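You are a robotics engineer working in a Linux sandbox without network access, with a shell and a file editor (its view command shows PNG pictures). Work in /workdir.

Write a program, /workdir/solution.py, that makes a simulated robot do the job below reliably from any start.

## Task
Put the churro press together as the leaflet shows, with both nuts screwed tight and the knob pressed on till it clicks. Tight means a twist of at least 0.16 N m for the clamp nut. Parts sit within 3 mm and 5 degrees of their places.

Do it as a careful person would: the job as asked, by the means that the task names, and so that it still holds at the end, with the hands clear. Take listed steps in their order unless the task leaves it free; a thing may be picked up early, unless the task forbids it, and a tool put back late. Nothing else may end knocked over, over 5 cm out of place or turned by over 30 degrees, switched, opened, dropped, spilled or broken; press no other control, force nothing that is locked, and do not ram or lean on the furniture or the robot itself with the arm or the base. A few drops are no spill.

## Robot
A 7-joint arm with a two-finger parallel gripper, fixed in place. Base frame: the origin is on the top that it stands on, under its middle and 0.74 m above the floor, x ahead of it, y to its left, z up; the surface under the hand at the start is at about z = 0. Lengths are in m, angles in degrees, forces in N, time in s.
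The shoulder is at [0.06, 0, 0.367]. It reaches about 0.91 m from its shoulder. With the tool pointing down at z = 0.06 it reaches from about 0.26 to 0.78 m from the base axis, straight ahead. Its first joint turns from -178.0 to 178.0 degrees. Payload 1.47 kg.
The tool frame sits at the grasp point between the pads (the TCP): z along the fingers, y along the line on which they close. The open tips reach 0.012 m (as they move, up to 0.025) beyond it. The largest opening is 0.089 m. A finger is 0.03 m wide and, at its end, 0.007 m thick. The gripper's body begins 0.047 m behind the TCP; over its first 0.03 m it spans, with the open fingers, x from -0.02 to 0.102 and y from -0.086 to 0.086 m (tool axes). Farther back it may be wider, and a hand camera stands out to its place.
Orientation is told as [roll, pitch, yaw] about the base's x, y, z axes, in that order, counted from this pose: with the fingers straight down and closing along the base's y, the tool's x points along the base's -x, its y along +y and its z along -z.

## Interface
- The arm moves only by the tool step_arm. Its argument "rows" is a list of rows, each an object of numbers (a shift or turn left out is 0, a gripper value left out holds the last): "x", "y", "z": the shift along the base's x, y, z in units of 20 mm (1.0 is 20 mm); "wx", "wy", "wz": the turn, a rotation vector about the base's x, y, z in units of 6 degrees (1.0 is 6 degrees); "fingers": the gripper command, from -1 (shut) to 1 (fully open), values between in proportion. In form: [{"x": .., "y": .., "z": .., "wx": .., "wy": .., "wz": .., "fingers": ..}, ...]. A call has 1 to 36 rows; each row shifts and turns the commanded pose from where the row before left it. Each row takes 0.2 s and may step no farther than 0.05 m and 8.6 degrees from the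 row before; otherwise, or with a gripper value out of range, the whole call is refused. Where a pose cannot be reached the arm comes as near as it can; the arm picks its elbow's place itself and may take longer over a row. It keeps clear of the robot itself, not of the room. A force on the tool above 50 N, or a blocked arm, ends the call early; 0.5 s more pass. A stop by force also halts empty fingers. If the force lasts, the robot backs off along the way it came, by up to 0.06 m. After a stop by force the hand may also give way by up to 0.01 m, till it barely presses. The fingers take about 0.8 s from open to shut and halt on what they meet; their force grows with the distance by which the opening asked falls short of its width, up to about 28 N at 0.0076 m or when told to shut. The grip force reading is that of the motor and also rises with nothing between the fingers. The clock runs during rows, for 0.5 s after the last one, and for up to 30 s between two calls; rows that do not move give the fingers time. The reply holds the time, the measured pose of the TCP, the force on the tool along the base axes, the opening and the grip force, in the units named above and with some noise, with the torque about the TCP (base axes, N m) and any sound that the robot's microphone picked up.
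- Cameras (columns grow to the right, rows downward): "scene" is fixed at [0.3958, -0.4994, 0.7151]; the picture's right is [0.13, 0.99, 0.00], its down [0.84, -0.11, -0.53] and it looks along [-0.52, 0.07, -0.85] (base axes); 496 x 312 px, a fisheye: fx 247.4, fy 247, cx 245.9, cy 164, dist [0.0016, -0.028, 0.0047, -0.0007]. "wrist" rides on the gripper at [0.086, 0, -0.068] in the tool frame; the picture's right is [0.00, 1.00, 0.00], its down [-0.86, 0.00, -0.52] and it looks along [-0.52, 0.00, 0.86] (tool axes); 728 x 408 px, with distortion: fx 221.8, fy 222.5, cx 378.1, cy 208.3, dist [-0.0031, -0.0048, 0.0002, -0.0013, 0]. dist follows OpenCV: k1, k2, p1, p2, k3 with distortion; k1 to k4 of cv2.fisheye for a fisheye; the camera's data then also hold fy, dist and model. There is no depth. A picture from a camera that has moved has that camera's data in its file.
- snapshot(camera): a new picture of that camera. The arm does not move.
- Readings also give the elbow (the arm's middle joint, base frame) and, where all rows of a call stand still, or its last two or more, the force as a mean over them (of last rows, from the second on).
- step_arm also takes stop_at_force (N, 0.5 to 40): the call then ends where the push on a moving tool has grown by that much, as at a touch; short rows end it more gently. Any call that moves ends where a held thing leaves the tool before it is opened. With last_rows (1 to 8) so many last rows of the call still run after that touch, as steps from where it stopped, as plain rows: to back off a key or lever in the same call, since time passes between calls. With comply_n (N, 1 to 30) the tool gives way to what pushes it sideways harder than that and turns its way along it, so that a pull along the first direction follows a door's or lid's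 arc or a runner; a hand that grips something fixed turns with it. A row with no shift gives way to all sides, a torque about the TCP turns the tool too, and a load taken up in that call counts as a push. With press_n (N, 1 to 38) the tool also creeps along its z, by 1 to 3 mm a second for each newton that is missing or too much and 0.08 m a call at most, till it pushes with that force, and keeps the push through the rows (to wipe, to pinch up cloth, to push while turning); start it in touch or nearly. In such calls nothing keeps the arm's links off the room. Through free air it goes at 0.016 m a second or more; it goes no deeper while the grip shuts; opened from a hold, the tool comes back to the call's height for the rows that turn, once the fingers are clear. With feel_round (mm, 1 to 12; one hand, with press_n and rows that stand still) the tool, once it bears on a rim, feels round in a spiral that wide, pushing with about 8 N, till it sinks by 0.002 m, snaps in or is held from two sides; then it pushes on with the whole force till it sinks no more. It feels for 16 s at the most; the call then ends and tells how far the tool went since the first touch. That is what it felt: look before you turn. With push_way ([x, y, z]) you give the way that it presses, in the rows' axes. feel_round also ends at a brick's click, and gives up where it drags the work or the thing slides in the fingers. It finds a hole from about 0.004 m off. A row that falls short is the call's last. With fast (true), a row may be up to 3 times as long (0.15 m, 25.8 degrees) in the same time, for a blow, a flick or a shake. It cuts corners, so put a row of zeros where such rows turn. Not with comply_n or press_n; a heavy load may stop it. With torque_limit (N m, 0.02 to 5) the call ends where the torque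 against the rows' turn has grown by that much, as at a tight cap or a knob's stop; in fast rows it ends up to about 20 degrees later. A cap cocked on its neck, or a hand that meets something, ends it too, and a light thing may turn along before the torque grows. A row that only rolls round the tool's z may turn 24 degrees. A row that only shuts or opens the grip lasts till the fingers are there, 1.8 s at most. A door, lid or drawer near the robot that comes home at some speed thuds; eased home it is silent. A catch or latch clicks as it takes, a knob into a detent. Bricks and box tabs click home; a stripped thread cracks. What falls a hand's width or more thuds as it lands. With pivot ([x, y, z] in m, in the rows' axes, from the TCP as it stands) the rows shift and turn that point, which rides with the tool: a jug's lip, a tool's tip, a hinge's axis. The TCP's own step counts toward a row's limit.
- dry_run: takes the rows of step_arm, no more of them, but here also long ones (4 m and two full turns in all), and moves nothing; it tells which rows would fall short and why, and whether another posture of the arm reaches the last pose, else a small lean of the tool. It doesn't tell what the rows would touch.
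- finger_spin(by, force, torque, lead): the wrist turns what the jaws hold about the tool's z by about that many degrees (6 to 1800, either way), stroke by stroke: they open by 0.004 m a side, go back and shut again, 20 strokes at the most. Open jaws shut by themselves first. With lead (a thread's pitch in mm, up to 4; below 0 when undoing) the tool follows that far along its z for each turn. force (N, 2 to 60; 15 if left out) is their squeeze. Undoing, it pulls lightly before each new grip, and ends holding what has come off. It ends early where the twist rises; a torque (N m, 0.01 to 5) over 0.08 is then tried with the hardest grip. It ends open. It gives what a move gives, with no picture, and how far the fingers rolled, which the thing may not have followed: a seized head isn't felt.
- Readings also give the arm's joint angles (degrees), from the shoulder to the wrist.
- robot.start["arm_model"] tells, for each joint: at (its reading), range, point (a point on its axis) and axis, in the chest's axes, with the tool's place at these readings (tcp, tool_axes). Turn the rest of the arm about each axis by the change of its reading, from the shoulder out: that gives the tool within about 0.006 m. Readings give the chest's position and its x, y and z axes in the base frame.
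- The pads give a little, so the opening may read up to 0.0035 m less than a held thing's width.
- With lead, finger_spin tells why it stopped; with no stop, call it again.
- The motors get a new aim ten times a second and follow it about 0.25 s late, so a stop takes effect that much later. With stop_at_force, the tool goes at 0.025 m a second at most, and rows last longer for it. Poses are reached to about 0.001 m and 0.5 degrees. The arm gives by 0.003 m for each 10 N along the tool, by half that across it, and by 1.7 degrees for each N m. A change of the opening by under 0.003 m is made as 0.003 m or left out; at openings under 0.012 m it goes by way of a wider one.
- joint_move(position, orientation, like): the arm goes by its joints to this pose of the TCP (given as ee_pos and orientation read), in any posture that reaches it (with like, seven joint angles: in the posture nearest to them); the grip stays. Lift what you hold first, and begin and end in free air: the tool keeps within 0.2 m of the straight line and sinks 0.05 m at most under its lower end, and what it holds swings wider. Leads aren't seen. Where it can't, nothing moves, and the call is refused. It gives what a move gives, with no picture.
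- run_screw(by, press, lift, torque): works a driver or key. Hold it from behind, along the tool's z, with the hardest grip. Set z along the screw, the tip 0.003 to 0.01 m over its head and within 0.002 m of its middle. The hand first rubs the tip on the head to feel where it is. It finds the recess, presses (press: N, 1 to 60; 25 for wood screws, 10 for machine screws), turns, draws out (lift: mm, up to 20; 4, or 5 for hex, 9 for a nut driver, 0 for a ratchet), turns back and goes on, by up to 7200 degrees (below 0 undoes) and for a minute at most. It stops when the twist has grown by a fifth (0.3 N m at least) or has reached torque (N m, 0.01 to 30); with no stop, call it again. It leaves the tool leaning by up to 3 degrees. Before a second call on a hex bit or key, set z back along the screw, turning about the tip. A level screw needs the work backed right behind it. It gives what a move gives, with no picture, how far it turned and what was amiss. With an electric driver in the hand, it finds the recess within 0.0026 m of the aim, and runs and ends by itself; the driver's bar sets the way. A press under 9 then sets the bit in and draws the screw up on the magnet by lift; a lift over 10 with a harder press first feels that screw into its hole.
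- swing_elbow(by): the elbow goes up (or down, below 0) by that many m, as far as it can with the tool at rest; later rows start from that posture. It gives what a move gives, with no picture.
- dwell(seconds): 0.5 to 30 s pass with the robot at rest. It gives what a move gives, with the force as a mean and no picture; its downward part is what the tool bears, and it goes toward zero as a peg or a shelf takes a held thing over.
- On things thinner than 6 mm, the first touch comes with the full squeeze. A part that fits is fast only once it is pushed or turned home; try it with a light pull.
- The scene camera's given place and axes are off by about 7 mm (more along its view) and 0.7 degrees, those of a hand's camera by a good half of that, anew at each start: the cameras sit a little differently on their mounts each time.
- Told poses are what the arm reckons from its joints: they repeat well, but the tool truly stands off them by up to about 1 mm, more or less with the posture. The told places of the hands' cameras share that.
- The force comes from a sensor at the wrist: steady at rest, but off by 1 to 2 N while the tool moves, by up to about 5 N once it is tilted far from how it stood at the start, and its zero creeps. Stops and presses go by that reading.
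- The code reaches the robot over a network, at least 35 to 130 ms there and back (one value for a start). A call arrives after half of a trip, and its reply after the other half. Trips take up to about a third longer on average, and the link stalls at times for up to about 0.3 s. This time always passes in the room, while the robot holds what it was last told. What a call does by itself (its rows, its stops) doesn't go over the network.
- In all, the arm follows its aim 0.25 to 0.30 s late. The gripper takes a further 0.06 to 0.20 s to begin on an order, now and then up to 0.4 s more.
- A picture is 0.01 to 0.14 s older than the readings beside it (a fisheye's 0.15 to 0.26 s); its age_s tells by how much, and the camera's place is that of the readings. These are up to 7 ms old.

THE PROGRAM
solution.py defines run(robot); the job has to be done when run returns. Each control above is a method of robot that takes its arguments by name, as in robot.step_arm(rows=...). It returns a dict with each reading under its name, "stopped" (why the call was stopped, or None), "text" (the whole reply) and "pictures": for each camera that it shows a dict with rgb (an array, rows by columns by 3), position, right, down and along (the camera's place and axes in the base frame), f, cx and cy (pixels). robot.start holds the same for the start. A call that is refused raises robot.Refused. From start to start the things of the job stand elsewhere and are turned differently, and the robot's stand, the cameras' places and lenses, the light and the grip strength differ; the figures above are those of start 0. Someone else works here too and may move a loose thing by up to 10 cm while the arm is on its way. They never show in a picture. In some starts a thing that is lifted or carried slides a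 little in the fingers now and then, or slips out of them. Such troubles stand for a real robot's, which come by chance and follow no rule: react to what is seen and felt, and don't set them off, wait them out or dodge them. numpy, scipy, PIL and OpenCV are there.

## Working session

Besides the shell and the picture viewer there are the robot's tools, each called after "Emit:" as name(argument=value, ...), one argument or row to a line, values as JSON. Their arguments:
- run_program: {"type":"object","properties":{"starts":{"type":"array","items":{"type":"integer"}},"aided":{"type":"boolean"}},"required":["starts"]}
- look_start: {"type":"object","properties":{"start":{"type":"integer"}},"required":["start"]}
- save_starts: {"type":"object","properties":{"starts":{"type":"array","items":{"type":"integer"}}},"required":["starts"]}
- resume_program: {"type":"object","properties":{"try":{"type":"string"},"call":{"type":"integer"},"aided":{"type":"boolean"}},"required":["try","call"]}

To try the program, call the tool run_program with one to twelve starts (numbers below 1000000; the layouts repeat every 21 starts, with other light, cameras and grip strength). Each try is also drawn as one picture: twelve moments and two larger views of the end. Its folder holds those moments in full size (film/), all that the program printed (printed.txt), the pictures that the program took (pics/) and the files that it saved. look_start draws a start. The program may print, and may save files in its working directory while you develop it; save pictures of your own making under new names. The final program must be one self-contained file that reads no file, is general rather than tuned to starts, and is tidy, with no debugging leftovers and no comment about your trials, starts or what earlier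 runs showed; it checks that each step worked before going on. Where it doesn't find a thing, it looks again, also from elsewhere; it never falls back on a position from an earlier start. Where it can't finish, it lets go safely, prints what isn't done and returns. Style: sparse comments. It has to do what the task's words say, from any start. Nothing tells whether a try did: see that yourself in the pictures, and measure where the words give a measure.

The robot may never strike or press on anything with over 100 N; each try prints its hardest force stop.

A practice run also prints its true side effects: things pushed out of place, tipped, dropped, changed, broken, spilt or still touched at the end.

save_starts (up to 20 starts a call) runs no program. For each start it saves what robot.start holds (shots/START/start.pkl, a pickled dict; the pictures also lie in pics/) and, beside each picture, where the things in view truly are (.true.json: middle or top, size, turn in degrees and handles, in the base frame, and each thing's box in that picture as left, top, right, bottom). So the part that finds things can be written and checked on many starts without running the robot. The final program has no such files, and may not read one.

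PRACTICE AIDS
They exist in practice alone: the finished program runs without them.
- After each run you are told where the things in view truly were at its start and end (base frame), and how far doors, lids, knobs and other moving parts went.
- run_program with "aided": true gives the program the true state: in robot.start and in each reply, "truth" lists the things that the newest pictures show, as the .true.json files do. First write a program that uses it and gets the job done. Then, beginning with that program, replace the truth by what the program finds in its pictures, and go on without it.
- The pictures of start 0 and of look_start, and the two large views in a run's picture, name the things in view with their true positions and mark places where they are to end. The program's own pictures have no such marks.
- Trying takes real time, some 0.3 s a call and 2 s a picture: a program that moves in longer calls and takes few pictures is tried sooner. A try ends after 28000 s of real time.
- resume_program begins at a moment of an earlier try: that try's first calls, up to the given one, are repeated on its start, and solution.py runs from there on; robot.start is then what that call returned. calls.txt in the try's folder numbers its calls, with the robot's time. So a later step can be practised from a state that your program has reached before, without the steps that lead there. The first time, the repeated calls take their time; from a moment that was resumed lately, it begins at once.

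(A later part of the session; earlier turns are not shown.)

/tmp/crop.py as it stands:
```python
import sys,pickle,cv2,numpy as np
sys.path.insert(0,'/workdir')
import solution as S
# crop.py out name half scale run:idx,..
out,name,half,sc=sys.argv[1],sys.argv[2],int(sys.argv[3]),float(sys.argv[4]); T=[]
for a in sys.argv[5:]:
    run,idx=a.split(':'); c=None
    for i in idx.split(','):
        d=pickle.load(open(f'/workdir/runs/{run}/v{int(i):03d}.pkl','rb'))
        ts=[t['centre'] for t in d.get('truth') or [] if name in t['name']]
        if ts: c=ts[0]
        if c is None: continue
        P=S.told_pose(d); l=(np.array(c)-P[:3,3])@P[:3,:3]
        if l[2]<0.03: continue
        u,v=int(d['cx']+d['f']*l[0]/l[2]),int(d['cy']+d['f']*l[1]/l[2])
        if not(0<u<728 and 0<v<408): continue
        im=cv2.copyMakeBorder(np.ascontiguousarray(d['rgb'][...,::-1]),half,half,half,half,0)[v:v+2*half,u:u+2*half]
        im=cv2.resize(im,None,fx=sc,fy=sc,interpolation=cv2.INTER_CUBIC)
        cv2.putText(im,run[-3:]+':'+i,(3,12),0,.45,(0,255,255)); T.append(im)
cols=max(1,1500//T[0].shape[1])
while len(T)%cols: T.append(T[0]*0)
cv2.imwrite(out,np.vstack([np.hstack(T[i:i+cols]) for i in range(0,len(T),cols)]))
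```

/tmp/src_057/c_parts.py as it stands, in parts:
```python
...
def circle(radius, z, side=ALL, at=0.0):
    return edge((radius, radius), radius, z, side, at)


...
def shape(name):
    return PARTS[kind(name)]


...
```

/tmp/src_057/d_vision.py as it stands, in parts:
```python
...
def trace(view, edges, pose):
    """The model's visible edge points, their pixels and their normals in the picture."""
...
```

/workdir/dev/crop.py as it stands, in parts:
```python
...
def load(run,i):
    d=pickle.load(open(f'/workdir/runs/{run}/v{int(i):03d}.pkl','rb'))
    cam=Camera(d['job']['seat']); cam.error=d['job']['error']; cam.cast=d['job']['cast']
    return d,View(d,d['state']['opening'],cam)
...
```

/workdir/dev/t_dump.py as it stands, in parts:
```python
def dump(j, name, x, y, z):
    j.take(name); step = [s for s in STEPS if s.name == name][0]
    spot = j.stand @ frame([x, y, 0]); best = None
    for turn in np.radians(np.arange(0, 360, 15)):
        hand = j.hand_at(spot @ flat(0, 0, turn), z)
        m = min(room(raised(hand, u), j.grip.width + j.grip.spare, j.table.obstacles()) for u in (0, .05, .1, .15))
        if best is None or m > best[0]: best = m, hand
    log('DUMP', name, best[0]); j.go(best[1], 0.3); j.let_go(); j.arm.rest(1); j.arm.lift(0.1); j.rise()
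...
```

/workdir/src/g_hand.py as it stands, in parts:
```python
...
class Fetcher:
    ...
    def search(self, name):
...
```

View /tmp/a.png

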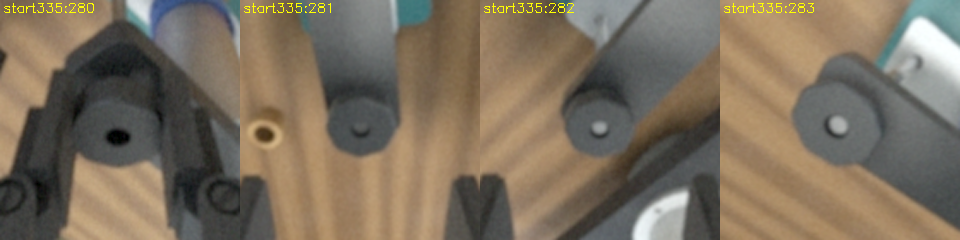

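```bash
cd /workdir; cat > /tmp/standtrace.py <<'E'
import pickle,sys,glob,numpy as np
for run in sys.argv[1:]:
    last=None
    for f in sorted(glob.glob(f'{run}/v*.pkl')):
        d=pickle.load(open(f,'rb'))
        s=d['job']['table']['things'].get('stand')
        if s is None: continue
        cur=np.round([s[0,3]*1e3,s[1,3]*1e3,np.degrees(np.arctan2(s[1,0],s[0,0]))],1)
        if last is None or (cur!=last).any():
            t=d['truth']; 
            t=(t['things'] if isinstance(t,dict) else t) if t else []
            tr=[(x['centre'][:2],x.get('turn_deg',x.get('turn'))) for x in t if x['name']=='press stand']
            print(run[-12:],f[-8:-4],cur,tr,len(d['job']['table']['fitted']))
            last=cur
E
python3 /tmp/standtrace.py runs/059_start335; cat src/d_vision.py
```

```text
059_start335 v007 [ 288. -176.   92.] [([0.289, -0.179], None)] 0
059_start335 v010 [ 288.6 -178.4   93.8] [([0.289, -0.179], None)] 0
059_start335 v080 [ 288.4 -178.3   93.8] [([0.289, -0.179], None)] 1
059_start335 v246 [ 293.4 -178.2   92.4] [([0.289, -0.179], None)] 9
059_start335 v286 [ 299.1 -177.7   93.6] [([0.289, -0.179], None)] 9
059_start335 v296 [ 287.1 -177.7   92. ] [([0.289, -0.179], None)] 9
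059_start335 v299 [ 288.1 -178.3   93.7] [([0.289, -0.179], None)] 9
059_start335 v349 [ 290.5 -178.2   93.5] [([0.289, -0.179], None)] 9

# ---------------------------------------------------------------- seeing

HUES = {'wood': (0.28, -0.32), 'grey': (0.0, 0.0), 'teal': (-0.26, 0.02), 'blue': (-0.2, 0.42), 'olive': (0.04, -0.4),
        'green': (-0.35, -0.42), 'red': (0.7, -0.14), 'yellow': (0.2, -0.92)}  # log(R/G), log(B/G)
CELL = 0.002


class Camera:
    """The wrist camera: its told seat on the hand, the error of that, and its colour cast."""

    def __init__(self, seat):
        self.seat = seat
        self.error = np.eye(4)
        self.cast = np.zeros(2)

    def balance(self, views):
        """Finds the cast under which both the table's wood and the room's grey show."""
        hues = np.vstack([view.hues[view.steep & (view.open_view > 0)][::41] for view in views])

        def like(colour, cast, reach=0.07):
            return hues[np.linalg.norm(hues - HUES[colour] - cast, axis=1) < reach] - HUES[colour]

        self.cast = max(product(np.arange(-0.4, 0.41, 0.04), repeat=2),
                        key=lambda cast: len(like('wood', cast)) * len(like('grey', cast)))
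        for reach in (0.15, 0.12):
            self.cast = np.median(like('wood', self.cast, reach), axis=0)


def told_pose(picture):
    axes = Rotation.from_matrix(np.array([picture[k] for k in ('right', 'down', 'along')]).T)
    return frame(picture['position'], axes.as_matrix())


class View:
    def __init__(self, picture, opening, camera):
        self.camera, self.told = camera, told_pose(picture)
        self.hand = self.told @ inverse(camera.seat)
        self.lens = np.array([[picture['f'], 0, picture['cx']], [0, picture['fy'], picture['cy']], [0, 0, 1]])
        self.size = picture['rgb'].shape[1::-1]
        maps = cv2.initUndistortRectifyMap(self.lens, np.array(picture['dist'], float), None, self.lens,
                                           self.size, cv2.CV_32FC1)
        self.rgb = cv2.remap(np.asarray(picture['rgb'], np.uint8), *maps, cv2.INTER_CUBIC,
                             borderMode=cv2.BORDER_REPLICATE)
        self.open_view = np.zeros(self.size[::-1], np.uint8)
        self.open_view[3:-32, 3:-3] = 1
        fingers = finger_spheres(round(opening, 3))
        for side in (-1, 1):
            for section in range(6):
                spheres = fingers[fingers[:, 1] * side > 0][4 * section:4 * section + 8]
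                self.hide(apply(self.hand, box_points(spheres)))

    @property
    def pose(self):
        return self.told @ self.camera.error

    def project(self, points, pose=None):
        pose = self.pose if pose is None else pose
        local = (points - pose[:3, 3]) @ pose[:3, :3] @ self.lens.T
        return local[..., :2] / np.maximum(local[..., 2:], 0.01)

    def hide(self, points, mask=None):
        """Marks the hull of these points as not to be looked at."""
        hull = cv2.convexHull(self.project(points).clip(-9000, 9000).astype(np.int32))
        cv2.fillConvexPoly(self.open_view if mask is None else mask, hull, 0)

    def shows(self, pixels):
        x, y = np.moveaxis(pixels.round().clip(0, np.array(self.size) - 1).astype(int), -1, 0)
        return self.open_view[y, x] > 0

    @cached_property
    def steep(self):
        """Where the picture looks down steeply enough to tell places on the table."""
        pixels = np.dstack(np.meshgrid(np.arange(self.size[0]), np.arange(self.size[1]), [1]))
        rays = pixels @ (self.told[:3, :3] @ inverse(self.lens)).T
        return rays[..., 2] < -np.clip(self.told[2, 3] / 0.9, 0.25, 0.53) * np.linalg.norm(rays, axis=2)

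    @cached_property
    def lab(self):
        return cv2.cvtColor(self.rgb.astype(np.float32) / 255, cv2.COLOR_RGB2Lab)

    @cached_property
    def log_rgb(self):
        return np.log(cv2.GaussianBlur(self.rgb.astype(np.float32), (0, 0), 0.7) + 8)

    @property
    def hues(self):
        return self.log_rgb[..., ::2] - self.log_rgb[..., 1:2]

    @cached_property
    def colours(self):
        """For each colour a map of where it shows."""
        rgb = self.log_rgb
        red, blue = np.moveaxis(self.hues - np.float32(self.camera.cast), 2, 0)
        nearest = np.argmin([(red - r) ** 2 + (blue - b) ** 2 for r, b in HUES.values()], axis=0)
        maps = {name: nearest == i for i, name in enumerate(HUES)}
        wood = (maps['wood'] & (self.open_view > 0)).astype(np.float32)
        light = rgb[..., 1]
        around = cv2.blur(light * wood, (81, 81)) + 0.01 * (light * wood).sum() / (wood.sum() + 1)
        light = light - around / (cv2.blur(wood, (81, 81)) + 0.01)
        maps['dark'], maps['pale'] = maps['grey'] & (light < 0.1), maps['grey'] & (light > 0.1)
        maps['dim'] = maps['dark'] | maps['wood'] & (light < -0.5)  # a dark flank mirrors the table
        maps['yellow'] |= (self.rgb[..., 1] > 235) & (blue < -0.06)
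        maps['bright line'] = (cv2.morphologyEx(rgb[..., 2], cv2.MORPH_TOPHAT, np.ones((9, 9))) / 0.5).clip(0, 1)
        return {name: (255 * m).astype(np.uint8) for name, m in maps.items()}


def box_points(spheres):
    corners = np.array([[x, y, z] for x in (-1, 1) for y in (-1, 1) for z in (-1, 1)])
    return (spheres[:, None, :3] + corners * spheres[:, None, 3:]).reshape(-1, 3)


class Map:
    """A square of the table seen from straight above, put together from views."""

    def __init__(self, views, middle, reach, blind=()):
        self.views, self.count = views, int(2 * reach / CELL)
        self.corner = np.array(middle[:2]) - reach
        self.grid = self.corner + CELL * np.dstack(np.meshgrid(*[np.arange(self.count)] * 2))
        self.masks = [view.open_view * view.steep for view in views]
        for view, mask in zip(views, self.masks):
            for points in blind:
                if (((points - view.pose[:3, 3]) @ view.pose[:3, 2]) > 0.02).all():
                    view.hide(points, mask)

    def layer(self, colour, level, only=None):
        """How much of the colour lies at that height, and by how many views each cell is seen."""
        sums = np.zeros((self.count, self.count, 2), np.float32)
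        plane = np.array([[CELL, 0, self.corner[0]], [0, CELL, self.corner[1]], [0, 0, level], [0, 0, 1]])
        for view, mask in zip(self.views, self.masks):
            if only in (None, view):
                sums += cv2.warpPerspective(np.dstack([view.colours[colour] * mask, 255 * mask]),
                                            view.lens @ (inverse(view.pose) @ plane)[:3], (self.count, self.count),
                                            flags=cv2.INTER_LINEAR | cv2.WARP_INVERSE_MAP)
        return sums[..., 0] / np.maximum(sums[..., 1], 1), sums[..., 1] / 255

    def covers(self, name, pose):
        """The share of the part's outline that would be in view."""
        part = shape(name)
        cells = (apply(pose, part.edges[:, :3])[None, :, :2] - self.corner) / CELL
        return (sample(self.layer(part.colour, part.level)[1], cells) > 0.5).mean()

    def find(self, name, allowed, lift=0.0):
        """The best match of the part's colour and shape: its score, up to 1, and its pose."""
        part = shape(name)
        colour, seen = self.layer(part.colour, part.level + lift)
        seen = seen.clip(0, 1)
        span = int((np.hypot(*part.half) + 0.014) / CELL)
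        offsets = CELL * np.dstack(np.meshgrid(*[np.arange(-span, span + 1)] * 2))
        free, best = allowed(self.grid), (0.0, flat(*self.corner))
        for yaw in np.radians(np.arange(0, 180, 4) if shape(name).long else [0]):
            depth = outside(offsets, column(flat(0, 0, yaw), part.half, 0, part.corner))
            if part.hole:
                depth = np.maximum(depth, part.hole - np.hypot(offsets[..., 0], offsets[..., 1]))
            inner, outer = np.float32(depth < 0), np.float32((depth > 0.003) & (depth < 0.014))
            inner, outer = inner / inner.sum(), outer / outer.sum()
            score = free * correlate((colour - 0.5) * seen, inner - outer)
            cell = np.unravel_index(score.argmax(), score.shape)
            if score[cell] > best[0]:
                best = (float(score[cell]), flat(*self.grid[cell], yaw, lift))
        return best

    def study(self, name, allowed, lift=0.0):
        """The way of lying whose outline best matches the part's colour in each view: its score and pose."""
        part, middle, level = shape(name), self.corner + CELL * self.count / 2, 0.015 + lift
        layers = [(view.pose[:3, 3], *self.layer(part.flank, level, view)) for view in self.views]
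        layers = [(eye, colour * seen, seen) for eye, colour, seen in layers if seen.mean() > 0.3]
        free, best = allowed(self.grid), (0.0, flat(*middle))
        for tilt in part.tilts:
            for yaw in np.radians(np.arange(0, 360, 5) if 0 < tilt < 3 else [0]):
                common, either = np.zeros((2, self.count, self.count))
                for eye, colour, seen in layers:
                    inner = shadow(part, raised(part.resting(middle, yaw, tilt), lift), eye, level)
                    rim = cv2.dilate(inner, np.ones((11, 11))) - inner
                    common += correlate(colour, inner)
                    either += correlate(0.8 * seen + 0.2, inner) + correlate(colour, rim)
                score = free * common / (either + 1)
                cell = np.unravel_index(score.argmax(), score.shape)
                if score[cell] > best[0]:
                    best = (float(score[cell]), raised(part.resting(self.grid[cell], yaw, tilt), lift))
        return best


def correlate(image, kernel):
    return cv2.filter2D(image, -1, kernel, borderType=cv2.BORDER_CONSTANT)


def shadow(part, pose, eye, level):
    """The map cells round the part's middle that it covers at that height, seen from the eye."""
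    hulls = [apply(pose, hull) - eye for hull in part.hulls]
    hulls = [(eye + hull * (level - eye[2]) / hull[:, 2:] - part.middle(pose))[:, :2] / CELL for hull in hulls]
    span = int(min(abs(np.vstack(hulls)).max(), 60)) + 6
    fine = np.zeros((8 * span + 4, 8 * span + 4), np.float32)
    for hull in hulls:
        cv2.fillConvexPoly(fine, cv2.convexHull(np.int32(4 * (hull + span) + 2)), 1.0)
    return cv2.resize(fine, None, fx=0.25, fy=0.25, interpolation=cv2.INTER_AREA)


def outside(points, obstacle):
    """Signed level distance of points from an obstacle."""
    x, y, yaw, half_x, half_y, corner = obstacle[:6]
    local = abs((points - [x, y]) @ about_z(yaw)[:2, :2]) - [half_x, half_y]
    return np.linalg.norm(local.clip(0), axis=-1) + local.max(axis=-1).clip(None, 0) - corner


def twist(values):
    return frame(values[:3], rotation(values[3:6]))


def trace(view, edges, pose):
    """The model's visible edge points, their pixels and their normals in the picture."""
    points, normals = apply(pose, edges[:, :3]), edges[:, 3:6] @ pose[:3, :3].T
    pixels = view.project(points)
    along = view.project(points + 1e-4 * np.cross(pose[:3, 2], normals)) - pixels
    across = along[:, ::-1] * [1, -1] / (np.linalg.norm(along, axis=1, keepdims=True) + 1e-12)
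    facing = ((view.pose[:3, 3] - points) * normals).sum(axis=1)
    keep = (facing * edges[:, 6] >= 0) & view.shows(pixels)
    return edges[keep, :3], pixels[keep], across[keep]


def sample(image, pixels):
    pixels = pixels.astype(np.float32)
    return cv2.remap(image, pixels[..., 0], pixels[..., 1], cv2.INTER_CUBIC, borderMode=cv2.BORDER_REPLICATE)


def nearest_edges(view, pixels, across, reach):
    """How far along each normal the picture has an edge, and how strong that is."""
    steps = np.arange(-reach - 2, reach + 2.01, 0.25)
    lines = pixels[:, None] + across[:, None] * steps[:, None]
    along = (across[:, ::-1] * [1, -1])[:, None]
    profile = np.mean([sample(view.lab, lines + side * along) for side in (-0.8, 0, 0.8)], axis=0)
    slope = 4 * np.linalg.norm(gaussian_filter1d(profile, 2, axis=1, order=1), axis=2)
    before, middle, after = slope[:, :-2], slope[:, 1:-1], slope[:, 2:]
    peaks = (middle >= before) & (middle > after) & (abs(steps[1:-1]) <= reach)
    best = np.arange(len(pixels)), (peaks * middle * np.exp(-(steps[1:-1] / reach) ** 2)).argmax(axis=1)
    fine = 0.125 * (before - after)[best] / np.minimum((before - 2 * middle + after)[best], -1e-9)
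    darkness = (18 / (profile[..., 0].mean(axis=1).clip(0) + 1)).clip(1, 2.5)
    return steps[1:-1][best[1]] + fine * peaks[best], (middle * peaks)[best] * darkness


def contrast(view, edges, pose):
    """How strongly most of these edges show."""
    _, pixels, across = trace(view, edges, pose)
    return np.median(nearest_edges(view, pixels, across, 1.5)[1]) if len(pixels) else 0.0


def colour_share(view, colour, points):
    pixels = view.project(points)
    shown = view.shows(pixels)
    return (sample(view.colours[colour], pixels[None])[0] / 255 * shown).sum() / max(shown.sum(), 1)


def unmoved(before, after, edges, pose):
    """Whether the edges of a held part lie in the later view where they lay in the earlier."""
    _, pixels, across = trace(before, edges, pose)
    (first, strength), (second, _) = (nearest_edges(view, pixels, across, 2) for view in (before, after))
    same = abs(first - second) < 0.6
    sets = [(strength > 3) & (abs(across[:, axis]) > 0.7) for axis in (0, 1)]
    return all(same[chosen].mean() > 0.6 for chosen in sets if chosen.any())


def best_placed(view, edges, poses):
    """Of these poses, which lie near one another, the one that puts the model on the strongest edges."""
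    middle = poses[len(poses) // 2]
    points, _, across = trace(view, edges, middle)
    if len(points) < 8:
        return middle
    pixels = view.project(np.array([apply(pose, points) for pose in poses]))
    step = sample(view.lab, pixels + 0.7 * across) - sample(view.lab, pixels - 0.7 * across)
    return poses[np.sqrt(np.linalg.norm(step, axis=-1)).mean(axis=1).argmax()]


def around(pose, reach):
    line = np.linspace(-reach, reach, 2 * int(reach / 0.0008) + 1)
    return [shifted(pose, [x, y]) for x in line for y in line]


def fit(views, edges, pose, spread, basis=None, reaches=(3, 2, 1.5), seat_spread=None):
    """Lays the model's edges on those in the views, moving it within the spread of each axis of the basis.

    With seat_spread the camera's seat is corrected too. Returns the pose and the share of edges that match.
    """
    camera = views[0].camera
    basis = pose if basis is None else basis
    local, seat = inverse(basis) @ pose, camera.error
    spread = np.r_[spread, np.zeros(6) if seat_spread is None else seat_spread]
    free = np.flatnonzero(spread)

    def unpack(x):
        values = np.zeros(12)
        values[free] = x * spread[free]
        return basis @ twist(values[:6]) @ local, seat @ twist(values[6:])

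    def misses(x):
        model, error = unpack(x)
        return np.concatenate([((view.project(apply(model, points), view.told @ error) - found) * across).sum(axis=1)
                               for view, points, found, across in matches])

    x = np.zeros(len(free))
    for reach in reaches:
        matches, tried = [], 0
        for view in views:
            points, pixels, across = trace(view, edges, pose)
            if len(points):
                offset, strength = nearest_edges(view, pixels, across, reach)
                good = strength > 1.5
                matches.append((view, points[good], (pixels + across * offset[:, None])[good], across[good]))
                tried += len(points)
        if tried < 12:
            return pose, 0.0
        slopes = np.array([misses(x + step) - misses(x) for step in 0.01 * np.eye(len(x))]).T / 0.01
        for scale in (reach, reach / 2, reach / 4, reach / 4):
            miss = misses(x)
            weighted = slopes.T / (1 + (miss / scale) ** 2)
            x = x - np.linalg.solve(weighted @ slopes + np.eye(len(x)), weighted @ miss + x)
        pose, camera.error = unpack(x)
    return pose, (abs(misses(x)) < 0.7).sum() / tried


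STRAIGHT, ASKEW = [0.0004, 0.0003, 0.003, 0.003, 0.005, 0.005], [0.003, 0.0005, 0.003, 0.005, 0.08, 0.01]


def fit_held(view, edges, pose, spread):
    return fit([view], edges, pose, spread, view.hand @ frame([0, 0, 0.015]))


def slid_to(view, edges, pose):
    """Where a held part has slid: straight down between the pads, unless another way fits clearly better."""
    pads = view.hand @ frame([0, 0, 0.015])

    def best(xs, zs, tilts, spread):
        poses = [pads @ frame([x, 0, z], rotation([0, tilt, 0])) @ inverse(pads) @ pose
                 for x, z, tilt in product(xs, zs, np.radians(tilts))]
        return fit_held(view, edges, best_placed(view, edges, poses), spread)

    straight = best([0], np.arange(-0.004, 0.012, 0.0005), [0], STRAIGHT)
    askew = best(np.linspace(-0.008, 0.008, 17), np.linspace(-0.006, 0.01, 17), np.linspace(-12, 12, 9), ASKEW)
    return askew if askew[1] > straight[1] + 0.15 else straight
```

```bash
cd /workdir; cat src/c_parts.py; cat > /tmp/fs_list.py <<'E'
import re,glob,pickle,numpy as np,os
out=[]
for log in sorted(glob.glob('/workdir/runs/0[45]*/log.txt')+glob.glob('/workdir/runs/06*/log.txt')):
    run=os.path.dirname(log); inside=False; 
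    for line in open(log):
        if line.startswith('> follow_stand'): inside=True; vs=[]
        elif line.startswith('< follow_stand') and inside:
            inside=False
            if vs: out.append((os.path.basename(run),vs))
        elif inside:
            m=re.search(r'picture v(\d+)',line)
            if m: vs.append(int(m[1]))
good=[]
for run,vs in out:
    try:
        d=pickle.load(open(f'/workdir/runs/{run}/v{vs[0]:03d}.pkl','rb')); n=pickle.load(open(f'/workdir/runs/{run}/v{vs[-1]+1:03d}.pkl','rb'))
    except FileNotFoundError: continue
    t=d['truth']
    if not t: continue
    t=t['things'] if isinstance(t,dict) else t
    tr=[x for x in t if x['name']=='press stand']
    if not tr: continue
    b,a=d['job']['table']['things']['stand'],n['job']['table']['things']['stand']
    c=np.array(tr[0]['centre'][:2])
    good.append((run,vs))
    print(run,vs,len(d['job']['table']['fitted']),np.round((b[:2,3]-c)*1e3,1),np.round((a[:2,3]-c)*1e3,1),round(np.degrees(np.arctan2(a[1,0],a[0,0])-np.arctan2(b[1,0],b[0,0])),1))
pickle.dump(good,open('/tmp/fs.pkl','wb'))
E
python3 /tmp/fs_list.py > /tmp/fs.txt; wc -l /tmp/fs.txt; awk 'NR%1==0' /tmp/fs.txt | tail -120
```

```text
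# ---------------------------------------------------------------- the parts
# Each has its origin under its middle and x along its length.

ALL, NEAR, FAR = 0, 1, -1


def edge(half, corner, z, side=ALL, at=0.0):
    """Points, outward normals and visible side of a level outline."""
    rows = []
    inner = np.array(half) - corner
    for quarter, sign in enumerate(([1, 1], [-1, 1], [-1, -1], [1, -1])):
        start = quarter * np.pi / 2
        count = int(np.clip(corner / 0.0018, 4, 14))
        for angle in start + (np.arange(count) + 0.5) / count * np.pi / 2:
            normal = np.array([np.cos(angle), np.sin(angle)])
            rows.append([*inner * sign + corner * normal, z, *normal, 0, side])
        normal, length = np.array([np.cos(start), np.sin(start)]), inner[1 - quarter % 2]
        for s in np.linspace(-length, length, int(length / 0.0016)):
            rows.append([*normal * half + s * normal[::-1], z, *normal, 0, side])
    return np.array(rows) + [at, 0, 0, 0, 0, 0, 0]


def circle(radius, z, side=ALL, at=0.0):
    return edge((radius, radius), radius, z, side, at)


Solid = namedtuple('Solid', 'half corner bottom top at', defaults=[0.0])


def drum(radius, bottom, top, at=0.0):
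    return Solid((radius, radius), radius, bottom, top, at)


class Part:
    """A part's shape and looks; tilts are those in degrees at which it can come to rest."""

    def __init__(self, colour, level, solids, edges, hole=0.0, tilts=(0,)):
        self.colour, self.level, self.solids, self.hole, self.tilts = colour, level, solids, hole, np.radians(tilts)
        self.flank = {'bright line': 'grey', 'pale': 'grey', 'dark': 'dim'}.get(colour, colour)
        self.edges = np.vstack(edges)
        self.half, self.corner = max(solids)[:2]
        self.height = max(solid.top for solid in solids)
        self.long = self.half[0] > self.half[1]
        self.hulls = [np.vstack([edge(solid.half, solid.corner, z, at=solid.at)[::2, :3] for z in solid[2:4]])
                      for solid in solids]
        self.points = np.vstack(self.hulls)
        self.spheres = np.unique([[x, 0, z, half[1]] for half, _, bottom, top, _ in solids
                                  for x in np.linspace(-1, 1, 7) * (half[0] - half[1])
                                  for z in np.arange(bottom + 0.6 * half[1], max(top, bottom + half[1]), 0.015)], axis=0)

    def middle(self, pose):
        return apply(pose, [0, 0, self.height / 2])

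    def resting(self, middle, yaw=0.0, tilt=0.0):
        """Its pose on the table, with its top tilted towards the yaw; of two like ends the far one is the top."""
        if len(self.solids) == 1 and 0 < tilt < 3 and about_z(yaw)[:2, 0] @ (middle[:2] - SHOULDER[:2]) < 0:
            yaw += np.pi
        pose = frame(middle[:2], about_z(yaw) @ rotation([0, tilt, 0])) @ frame([0, 0, -self.height / 2])
        return raised(pose, -apply(pose, self.points)[:, 2].min())


def slab(colour, half, corner, height, holes, hole=0.0):
    outline = [edge(half, corner, height), edge(half, corner, 0, NEAR)]
    return Part(colour, height / 2, [Solid(half, corner, 0, height)],
                outline + [circle(radius, height, ALL, x) for x, radius in holes], hole)


POST, POST_TOP, POST_SHOULDER, BASE_TOP, ROD_RADIUS = 0.078, 0.245, 0.076, 0.016, 0.0045
POSTS = (-POST, POST)
ROD_END, PAN_MOUTH = circle(0.0036, 0.152), edge((0.0422, 0.0252), 0.0052, 0.017)
HOLDER_LIP, NUT_BOSS = circle(0.0297, 0.044), circle(0.008, 0.015, NEAR)
PARTS = {
    'stand': Part('teal', 0.01, [Solid((0.11, 0.065), 0.0127, 0, BASE_TOP)]
                  + [drum(radius, 0, top, x) for x in POSTS for radius, top in ((0.01, POST_SHOULDER), (0.004, POST_TOP))],
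                  [edge((0.11, 0.065), 0.0127, BASE_TOP, FAR)] + [circle(0.009, POST_SHOULDER, ALL, x) for x in POSTS]
                  + [circle(0.0031, POST_TOP, FAR, x) for x in POSTS]),
    'pan': Part('yellow', 0.009, [Solid((0.045, 0.028), 0.008, 0, 0.018)],
                [edge((0.045, 0.028), 0.008, 0.0173, FAR), edge((0.0422, 0.0252), 0.0052, 0.017, NEAR),
                 edge((0.045, 0.028), 0.008, 0.0022, NEAR)]),
    'plate': slab('grey', (0.094, 0.027), 0.009, 0.012, [(0, 0.0187), (-POST, 0.0049), (POST, 0.0049)], 0.0187),
    'bar': slab('dark', (0.094, 0.018), 0.008, 0.014, [(0, 0.0058), (-POST, 0.005), (POST, 0.005)]),
    'holder': Part('blue', 0.03, [drum(0.0175, 0, 0.014), drum(0.0295, 0.014, 0.044)],
                   [HOLDER_LIP, circle(0.0297, 0.0138, NEAR)], tilts=(0, 48, 90, 180)),
    'nozzle': Part('yellow', 0.035, [drum(0.011, 0, 0.029), drum(0.025, 0.029, 0.037)],
                   [circle(0.025, 0.037), circle(0.0246, 0.0284, NEAR), circle(0.0107, 0.037)], tilts=(0, 64, 90, 180)),
    'knob': Part('red', 0.025, [drum(0.011, 0, 0.016), drum(0.024, 0.016, 0.028), drum(0.016, 0.028, 0.034)],
                 [circle(0.0235, 0.0283, FAR), circle(0.0236, 0.0162, NEAR)], tilts=(0, 58, 100, 180)),
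    'ring': Part('red', 0.004, [drum(0.025, 0, 0.008)],
                 [circle(0.0248, 0.0076, FAR), circle(0.0246, 0.0004, NEAR), circle(0.0179, 0.0073, NEAR),
                  circle(0.0182, 0.0009, FAR)], 0.017),
    'collar': Part('green', 0.006, [drum(0.014, 0, 0.012)],
                   [circle(0.0139, 0.012), circle(0.0135, 0.0012, NEAR), circle(0.0054, 0.012)], tilts=(0, 90)),
    'barrel': Part('bright line', 0.11, [drum(0.0255, 0, 0.11)],
                   [circle(0.0255, 0.11), circle(0.0224, 0.11)], 0.0215, (0, 90)),
    'plunger': Part('pale', 0.01, [drum(0.0215, 0, 0.016), drum(ROD_RADIUS, 0.016, 0.152)],
                    [circle(0.0213, 0.016), circle(0.0213, 0.0004, NEAR)], tilts=(0, 97)),
    'nut': Part('dark', 0.008, [drum(0.008, 0, 0.004), drum(0.0155, 0.004, 0.015)],
                [circle(0.0152, 0.015), circle(0.015, 0.0045, NEAR)] + 3 * [circle(0.0042, 0.015)], tilts=(0, 90)),
    'rest': Part('bright line', 0.032, [drum(0.019, 0, 0.032)], [circle(0.019, 0.032), circle(0.012, 0.032)], 0.012),
}


def kind(name):
    return name.split()[-1]


def shape(name):
    return PARTS[kind(name)]


def tilt_of(pose):
    return np.arccos(np.clip(pose[2, 2], -1, 1))


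def yaw_of(pose):
    """Like heading, but also for a part that is tilted about its y."""
    return np.arctan2(-pose[0, 1], pose[1, 1])


def upright(pose):
    return tilt_of(pose) < 0.15
92 /tmp/fs.txt
040_start206 [68, 69, 70, 71] 6 [-1.1  0.6] [-1.2  0.3] -0.0
040_start206 [72, 73, 74, 75] 6 [-1.2  0.3] [-1.1  0.4] 0.1
040_start206 [76, 77, 78, 79] 6 [-1.1  0.4] [-1.2  0.4] -0.1
040_start211 [60, 61, 62] 5 [-0.   0.7] [0.2 0.7] -0.1
040_start211 [63, 64, 65] 5 [0.2 0.7] [0.  0.7] 0.1
040_start211 [66, 67, 68] 5 [0.  0.7] [0.1 0.5] -0.0
040_start211 [69, 70, 71] 5 [0.1 0.5] [0.2 0.5] 0.0
040_start211 [72, 73, 74] 5 [0.2 0.5] [0.1 0.7] -0.0
044_start237 [118, 119, 120] 10 [-0.9  0.9] [-1.1  0.6] 0.1
044_start237 [121, 122, 123] 10 [-1.1  0.6] [-1.1  0.7] -0.0
044_start237 [124, 125, 126] 10 [-1.1  0.7] [-1.1  0.7] -0.0
044_start237 [127, 128, 129] 10 [-1.1  0.7] [-1.1  0.8] 0.0
044_start242 [51, 52, 53] 5 [-0.6  1. ] [-0.8  1. ] 0.0
044_start242 [54, 55, 56] 5 [-0.8  1. ] [-0.7  1.1] -0.0
044_start242 [57, 58, 59] 5 [-0.7  1.1] [-0.6  1.1] 0.0
044_start242 [60, 61, 62] 5 [-0.6  1.1] [-0.6  1. ] -0.0
048_start254 [84, 85, 86] 10 [-0.3  1. ] [-0.   0.8] -0.1
048_start255 [84, 85, 86] 2 [-0.   0.8] [0.1 0.7] 0.0
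048_start255 [107, 108, 109] 2 [0.1 0.7] [0.1 0.7] 0.0
048_start255 [142, 143, 144] 2 [0.1 0.7] [-0.   0.6] -0.0
048_start255 [166, 167, 168] 2 [-0.   0.6] [0.1 0.8] 0.0
048_start258 [96, 97, 98] 8 [5.6 3.9] [14.2  0.1] -0.4
048_start258 [99, 100, 101] 8 [14.2  0.1] [12.3 -0. ] 0.6
048_start258 [102, 103, 104] 8 [12.3 -0. ] [12.1  0. ] 0.1
048_start258 [105, 106, 107] 8 [12.1  0. ] [12.2 -0. ] 0.2
050_start259 [84, 85, 86] 8 [ 0.8 -0.2] [1.2 0.3] -0.1
050_start259 [111, 112, 113] 8 [1.2 0.3] [1.  0.1] 0.0
050_start259 [138, 139, 140] 8 [1.  0.1] [1.  0.2] -0.0
050_start259 [165, 166, 167] 8 [1.  0.2] [1.2 0.4] 0.1
050_start260 [91, 92, 93, 94] 8 [ 0.4 -0.6] [ 0.1 -0.8] -0.1
050_start260 [102, 103, 104, 105] 8 [ 0.1 -0.8] [ 0.4 -0.8] 0.0
050_start260 [106, 107, 108, 109] 8 [ 0.4 -0.8] [-6.8 -1.4] -0.0
050_start260 [110, 111, 112, 113] 8 [-6.8 -1.4] [-9.  -1.6] 0.2
050_start260 [114, 115, 116, 117] 8 [-9.  -1.6] [-6.4 -1.3] 0.1
050_start261 [91, 92, 93, 94] 8 [0.8 0.6] [0.7 0.5] 0.0
050_start262 [79, 80, 81, 82] 9 [0.3 0.4] [0.1 0.4] -0.0
051_start263 [98, 99, 100] 6 [-0.4  0.3] [-0.2  0.3] 0.0
051_start267 [46, 47, 48, 49] 0 [-0.3 -0.2] [-0.4 -0.1] -0.0
051_start267 [75, 76, 77, 78] 0 [-0.4 -0.1] [-0.3 -0.1] 0.0
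051_start267 [106, 107, 108, 109] 0 [-0.3 -0.1] [-0.2  0.1] 0.0
051_start267 [136, 137, 138, 139] 0 [-0.2  0.1] [-0.3 -0.1] 0.0
051_start267 [166, 167, 168, 169] 0 [-0.3 -0.1] [-0.3 -0.1] 0.0
052_start267 [112, 113, 114, 115] 3 [-14.3  63.8] [-12.3  70. ] 3.0
054_start284 [120, 121, 122] 5 [-1.4  0.5] [-1.6  0.5] 0.0
054_start284 [155, 156, 157] 5 [-1.6  0.5] [-1.5  0.6] 0.1
054_start284 [190, 191, 192] 5 [-1.5  0.6] [-1.4  0.6] -0.1
054_start284 [225, 226, 227] 5 [-1.4  0.6] [-1.4  0.5] -0.0
054_start284 [260, 261, 262] 5 [-1.4  0.5] [-1.5  0.5] 0.0
054_start289 [135, 136, 137, 138] 6 [-0.4  1.1] [-0.4  1.1] 0.0
054_start289 [163, 164, 165, 166] 6 [-0.4  1.1] [-0.3  1.2] 0.1
056_start304 [23, 24, 25, 26] 0 [-0.2  0.2] [-0.1  0.2] -0.0
056_start304 [27, 28, 29, 30] 0 [-0.1  0.2] [-0.1  0.2] 0.0
056_start304 [31, 32, 33, 34] 0 [-0.1  0.2] [0.  0.1] 0.0
056_start304 [35, 36, 37, 38] 0 [0.  0.1] [-0.1  0.1] -0.0
056_start304 [39, 40, 41, 42] 0 [-0.1  0.1] [-0.1  0.1] -0.0
056_start304 [43, 44, 45, 46] 0 [-1.1  0.1] [-0.4 -0.1] -0.3
056_start304 [47, 48, 49, 50] 0 [-0.4 -0.1] [-0.4 -0.1] 0.0
056_start304 [51, 52, 53, 54] 0 [-0.4 -0.1] [-0.6 -0.2] 0.0
056_start305 [79, 80, 81] 4 [ 0.5 -0.5] [ 0.4 -0.3] 0.1
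056_start305 [85, 86, 87] 4 [ 0.4 -0.3] [ 0.4 -0.5] -0.1
056_start305 [91, 92, 93] 4 [ 0.4 -0.5] [ 0.4 -0.3] 0.1
056_start310 [42, 43, 44, 45] 1 [ 0.5 -0.3] [ 0.5 -0.5] 0.0
056_start310 [61, 62, 63, 64] 1 [ 0.5 -0.5] [ 0.5 -0.4] -0.0
056_start310 [94, 95, 96, 97] 1 [ 0.5 -0.4] [ 0.4 -0.5] -0.0
056_start310 [142, 143, 144, 145] 1 [ 0.4 -0.5] [ 0.5 -0.6] 0.0
056_start310 [149, 150, 151, 152] 1 [0.5 0.4] [ 0.2 -0.4] -0.5
057_start314 [158, 159, 160] 9 [-0.3 -0.9] [-0.4 -1.1] -0.3
057_start314 [198, 199, 200] 9 [ 0.6 -0.1] [-0.8 -0.9] -0.8
057_start314 [202, 203, 204] 9 [-0.8 -0.9] [-0.6 -0.8] -0.1
057_start314 [206, 207, 208] 9 [-0.6 -0.8] [-0.5 -0.9] 0.1
057_start314 [210, 211, 212] 9 [-0.5 -0.9] [-0.7 -0.9] -0.1
057_start315 [204, 205, 206] 10 [ 1.4 -1.2] [ 9.6 -4.3] 0.2
057_start318 [167, 168, 169] 8 [-0.5  0.2] [ 3.1 -4. ] 0.0
057_start319 [174, 175, 176, 177] 9 [ 0.5 -0.1] [ 0.6 -0.1] -0.0
057_start320 [59, 60, 61] 2 [0.8 0. ] [ 0.9 -0.2] -0.0
057_start320 [86, 87, 88] 2 [ 0.9 -0.2] [ 0.8 -0.2] -0.0
057_start320 [113, 114, 115] 2 [ 0.8 -0.2] [ 0.8 -0.1] 0.0
057_start320 [140, 141, 142] 2 [ 0.8 -0.1] [0.8 0. ] -0.0
057_start320 [167, 168, 169] 2 [0.8 0. ] [ 0.9 -0.1] 0.0
057_start321 [36, 37, 38] 1 [-0.5 -0.3] [-0.3 -0.3] -0.1
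057_start321 [153, 154, 155] 10 [-0.3 -0.3] [-0.6 -0.3] 0.1
057_start322 [38, 39, 40] 2 [ 0.5 -0.4] [ 0.5 -0.3] -0.1
059_start314 [130, 131, 132] 8 [-1.3 -0.9] [-1.1 -1. ] -0.1
059_start314 [157, 158, 159] 8 [-1.1 -1. ] [-0.9 -1. ] 0.1
059_start314 [172, 173, 174] 8 [-0.9 -1. ] [-1.1 -1. ] -0.1
059_start314 [176, 177, 178] 8 [-1.1 -1. ] [-0.9 -0.9] 0.2
059_start335 [77, 78, 79] 1 [-0.4  0.6] [-0.6  0.7] -0.0
059_start335 [243, 244, 245] 9 [-0.6  0.7] [4.4 0.8] -1.4
059_start335 [283, 284, 285] 9 [4.4 0.8] [10.1  1.3] 1.2
059_start335 [293, 294, 295, 296, 297, 298] 9 [10.1  1.3] [-0.9  0.7] 0.1
059_start335 [346, 347, 348] 9 [-0.9  0.7] [1.5 0.8] -0.2
059_start336 [49, 50, 51] 3 [-3.5 -0. ] [ 1.2 -1. ] -2.5
```

```bash
cd /workdir; cat > /tmp/fs_view.py <<'E'
import sys; sys.argv=sys.argv[:1]
exec(open('/workdir/dev/crop.py').read().split("if __name__")[0])
T=[]
for run,vs in [('059_start335',[243,244,245]),('050_start260',[106,107,108]),('057_start318',[167,168,169])]:
    for i in vs:
        d,v=load(run,i); s=d['job']['table']['things']['stand']
        im=np.ascontiguousarray(v.rgb[...,::-1]); im=np.uint8(255*(im/255.)**0.7)
        im=cv2.resize(im,None,fx=2,fy=2,interpolation=cv2.INTER_CUBIC)
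        _,px,_=trace(v,shape('stand').edges,s)
        for p in px: cv2.circle(im,tuple(np.int32(p*2+0.5)),1,(0,0,255),-1)
        T.append(im[130:630,500:1000])
cv2.imwrite('/tmp/a.png',np.vstack([np.hstack(T[i:i+3]) for i in (0,3,6)]))
E
python3 /tmp/fs_view.py
```

```text
(no output)
```

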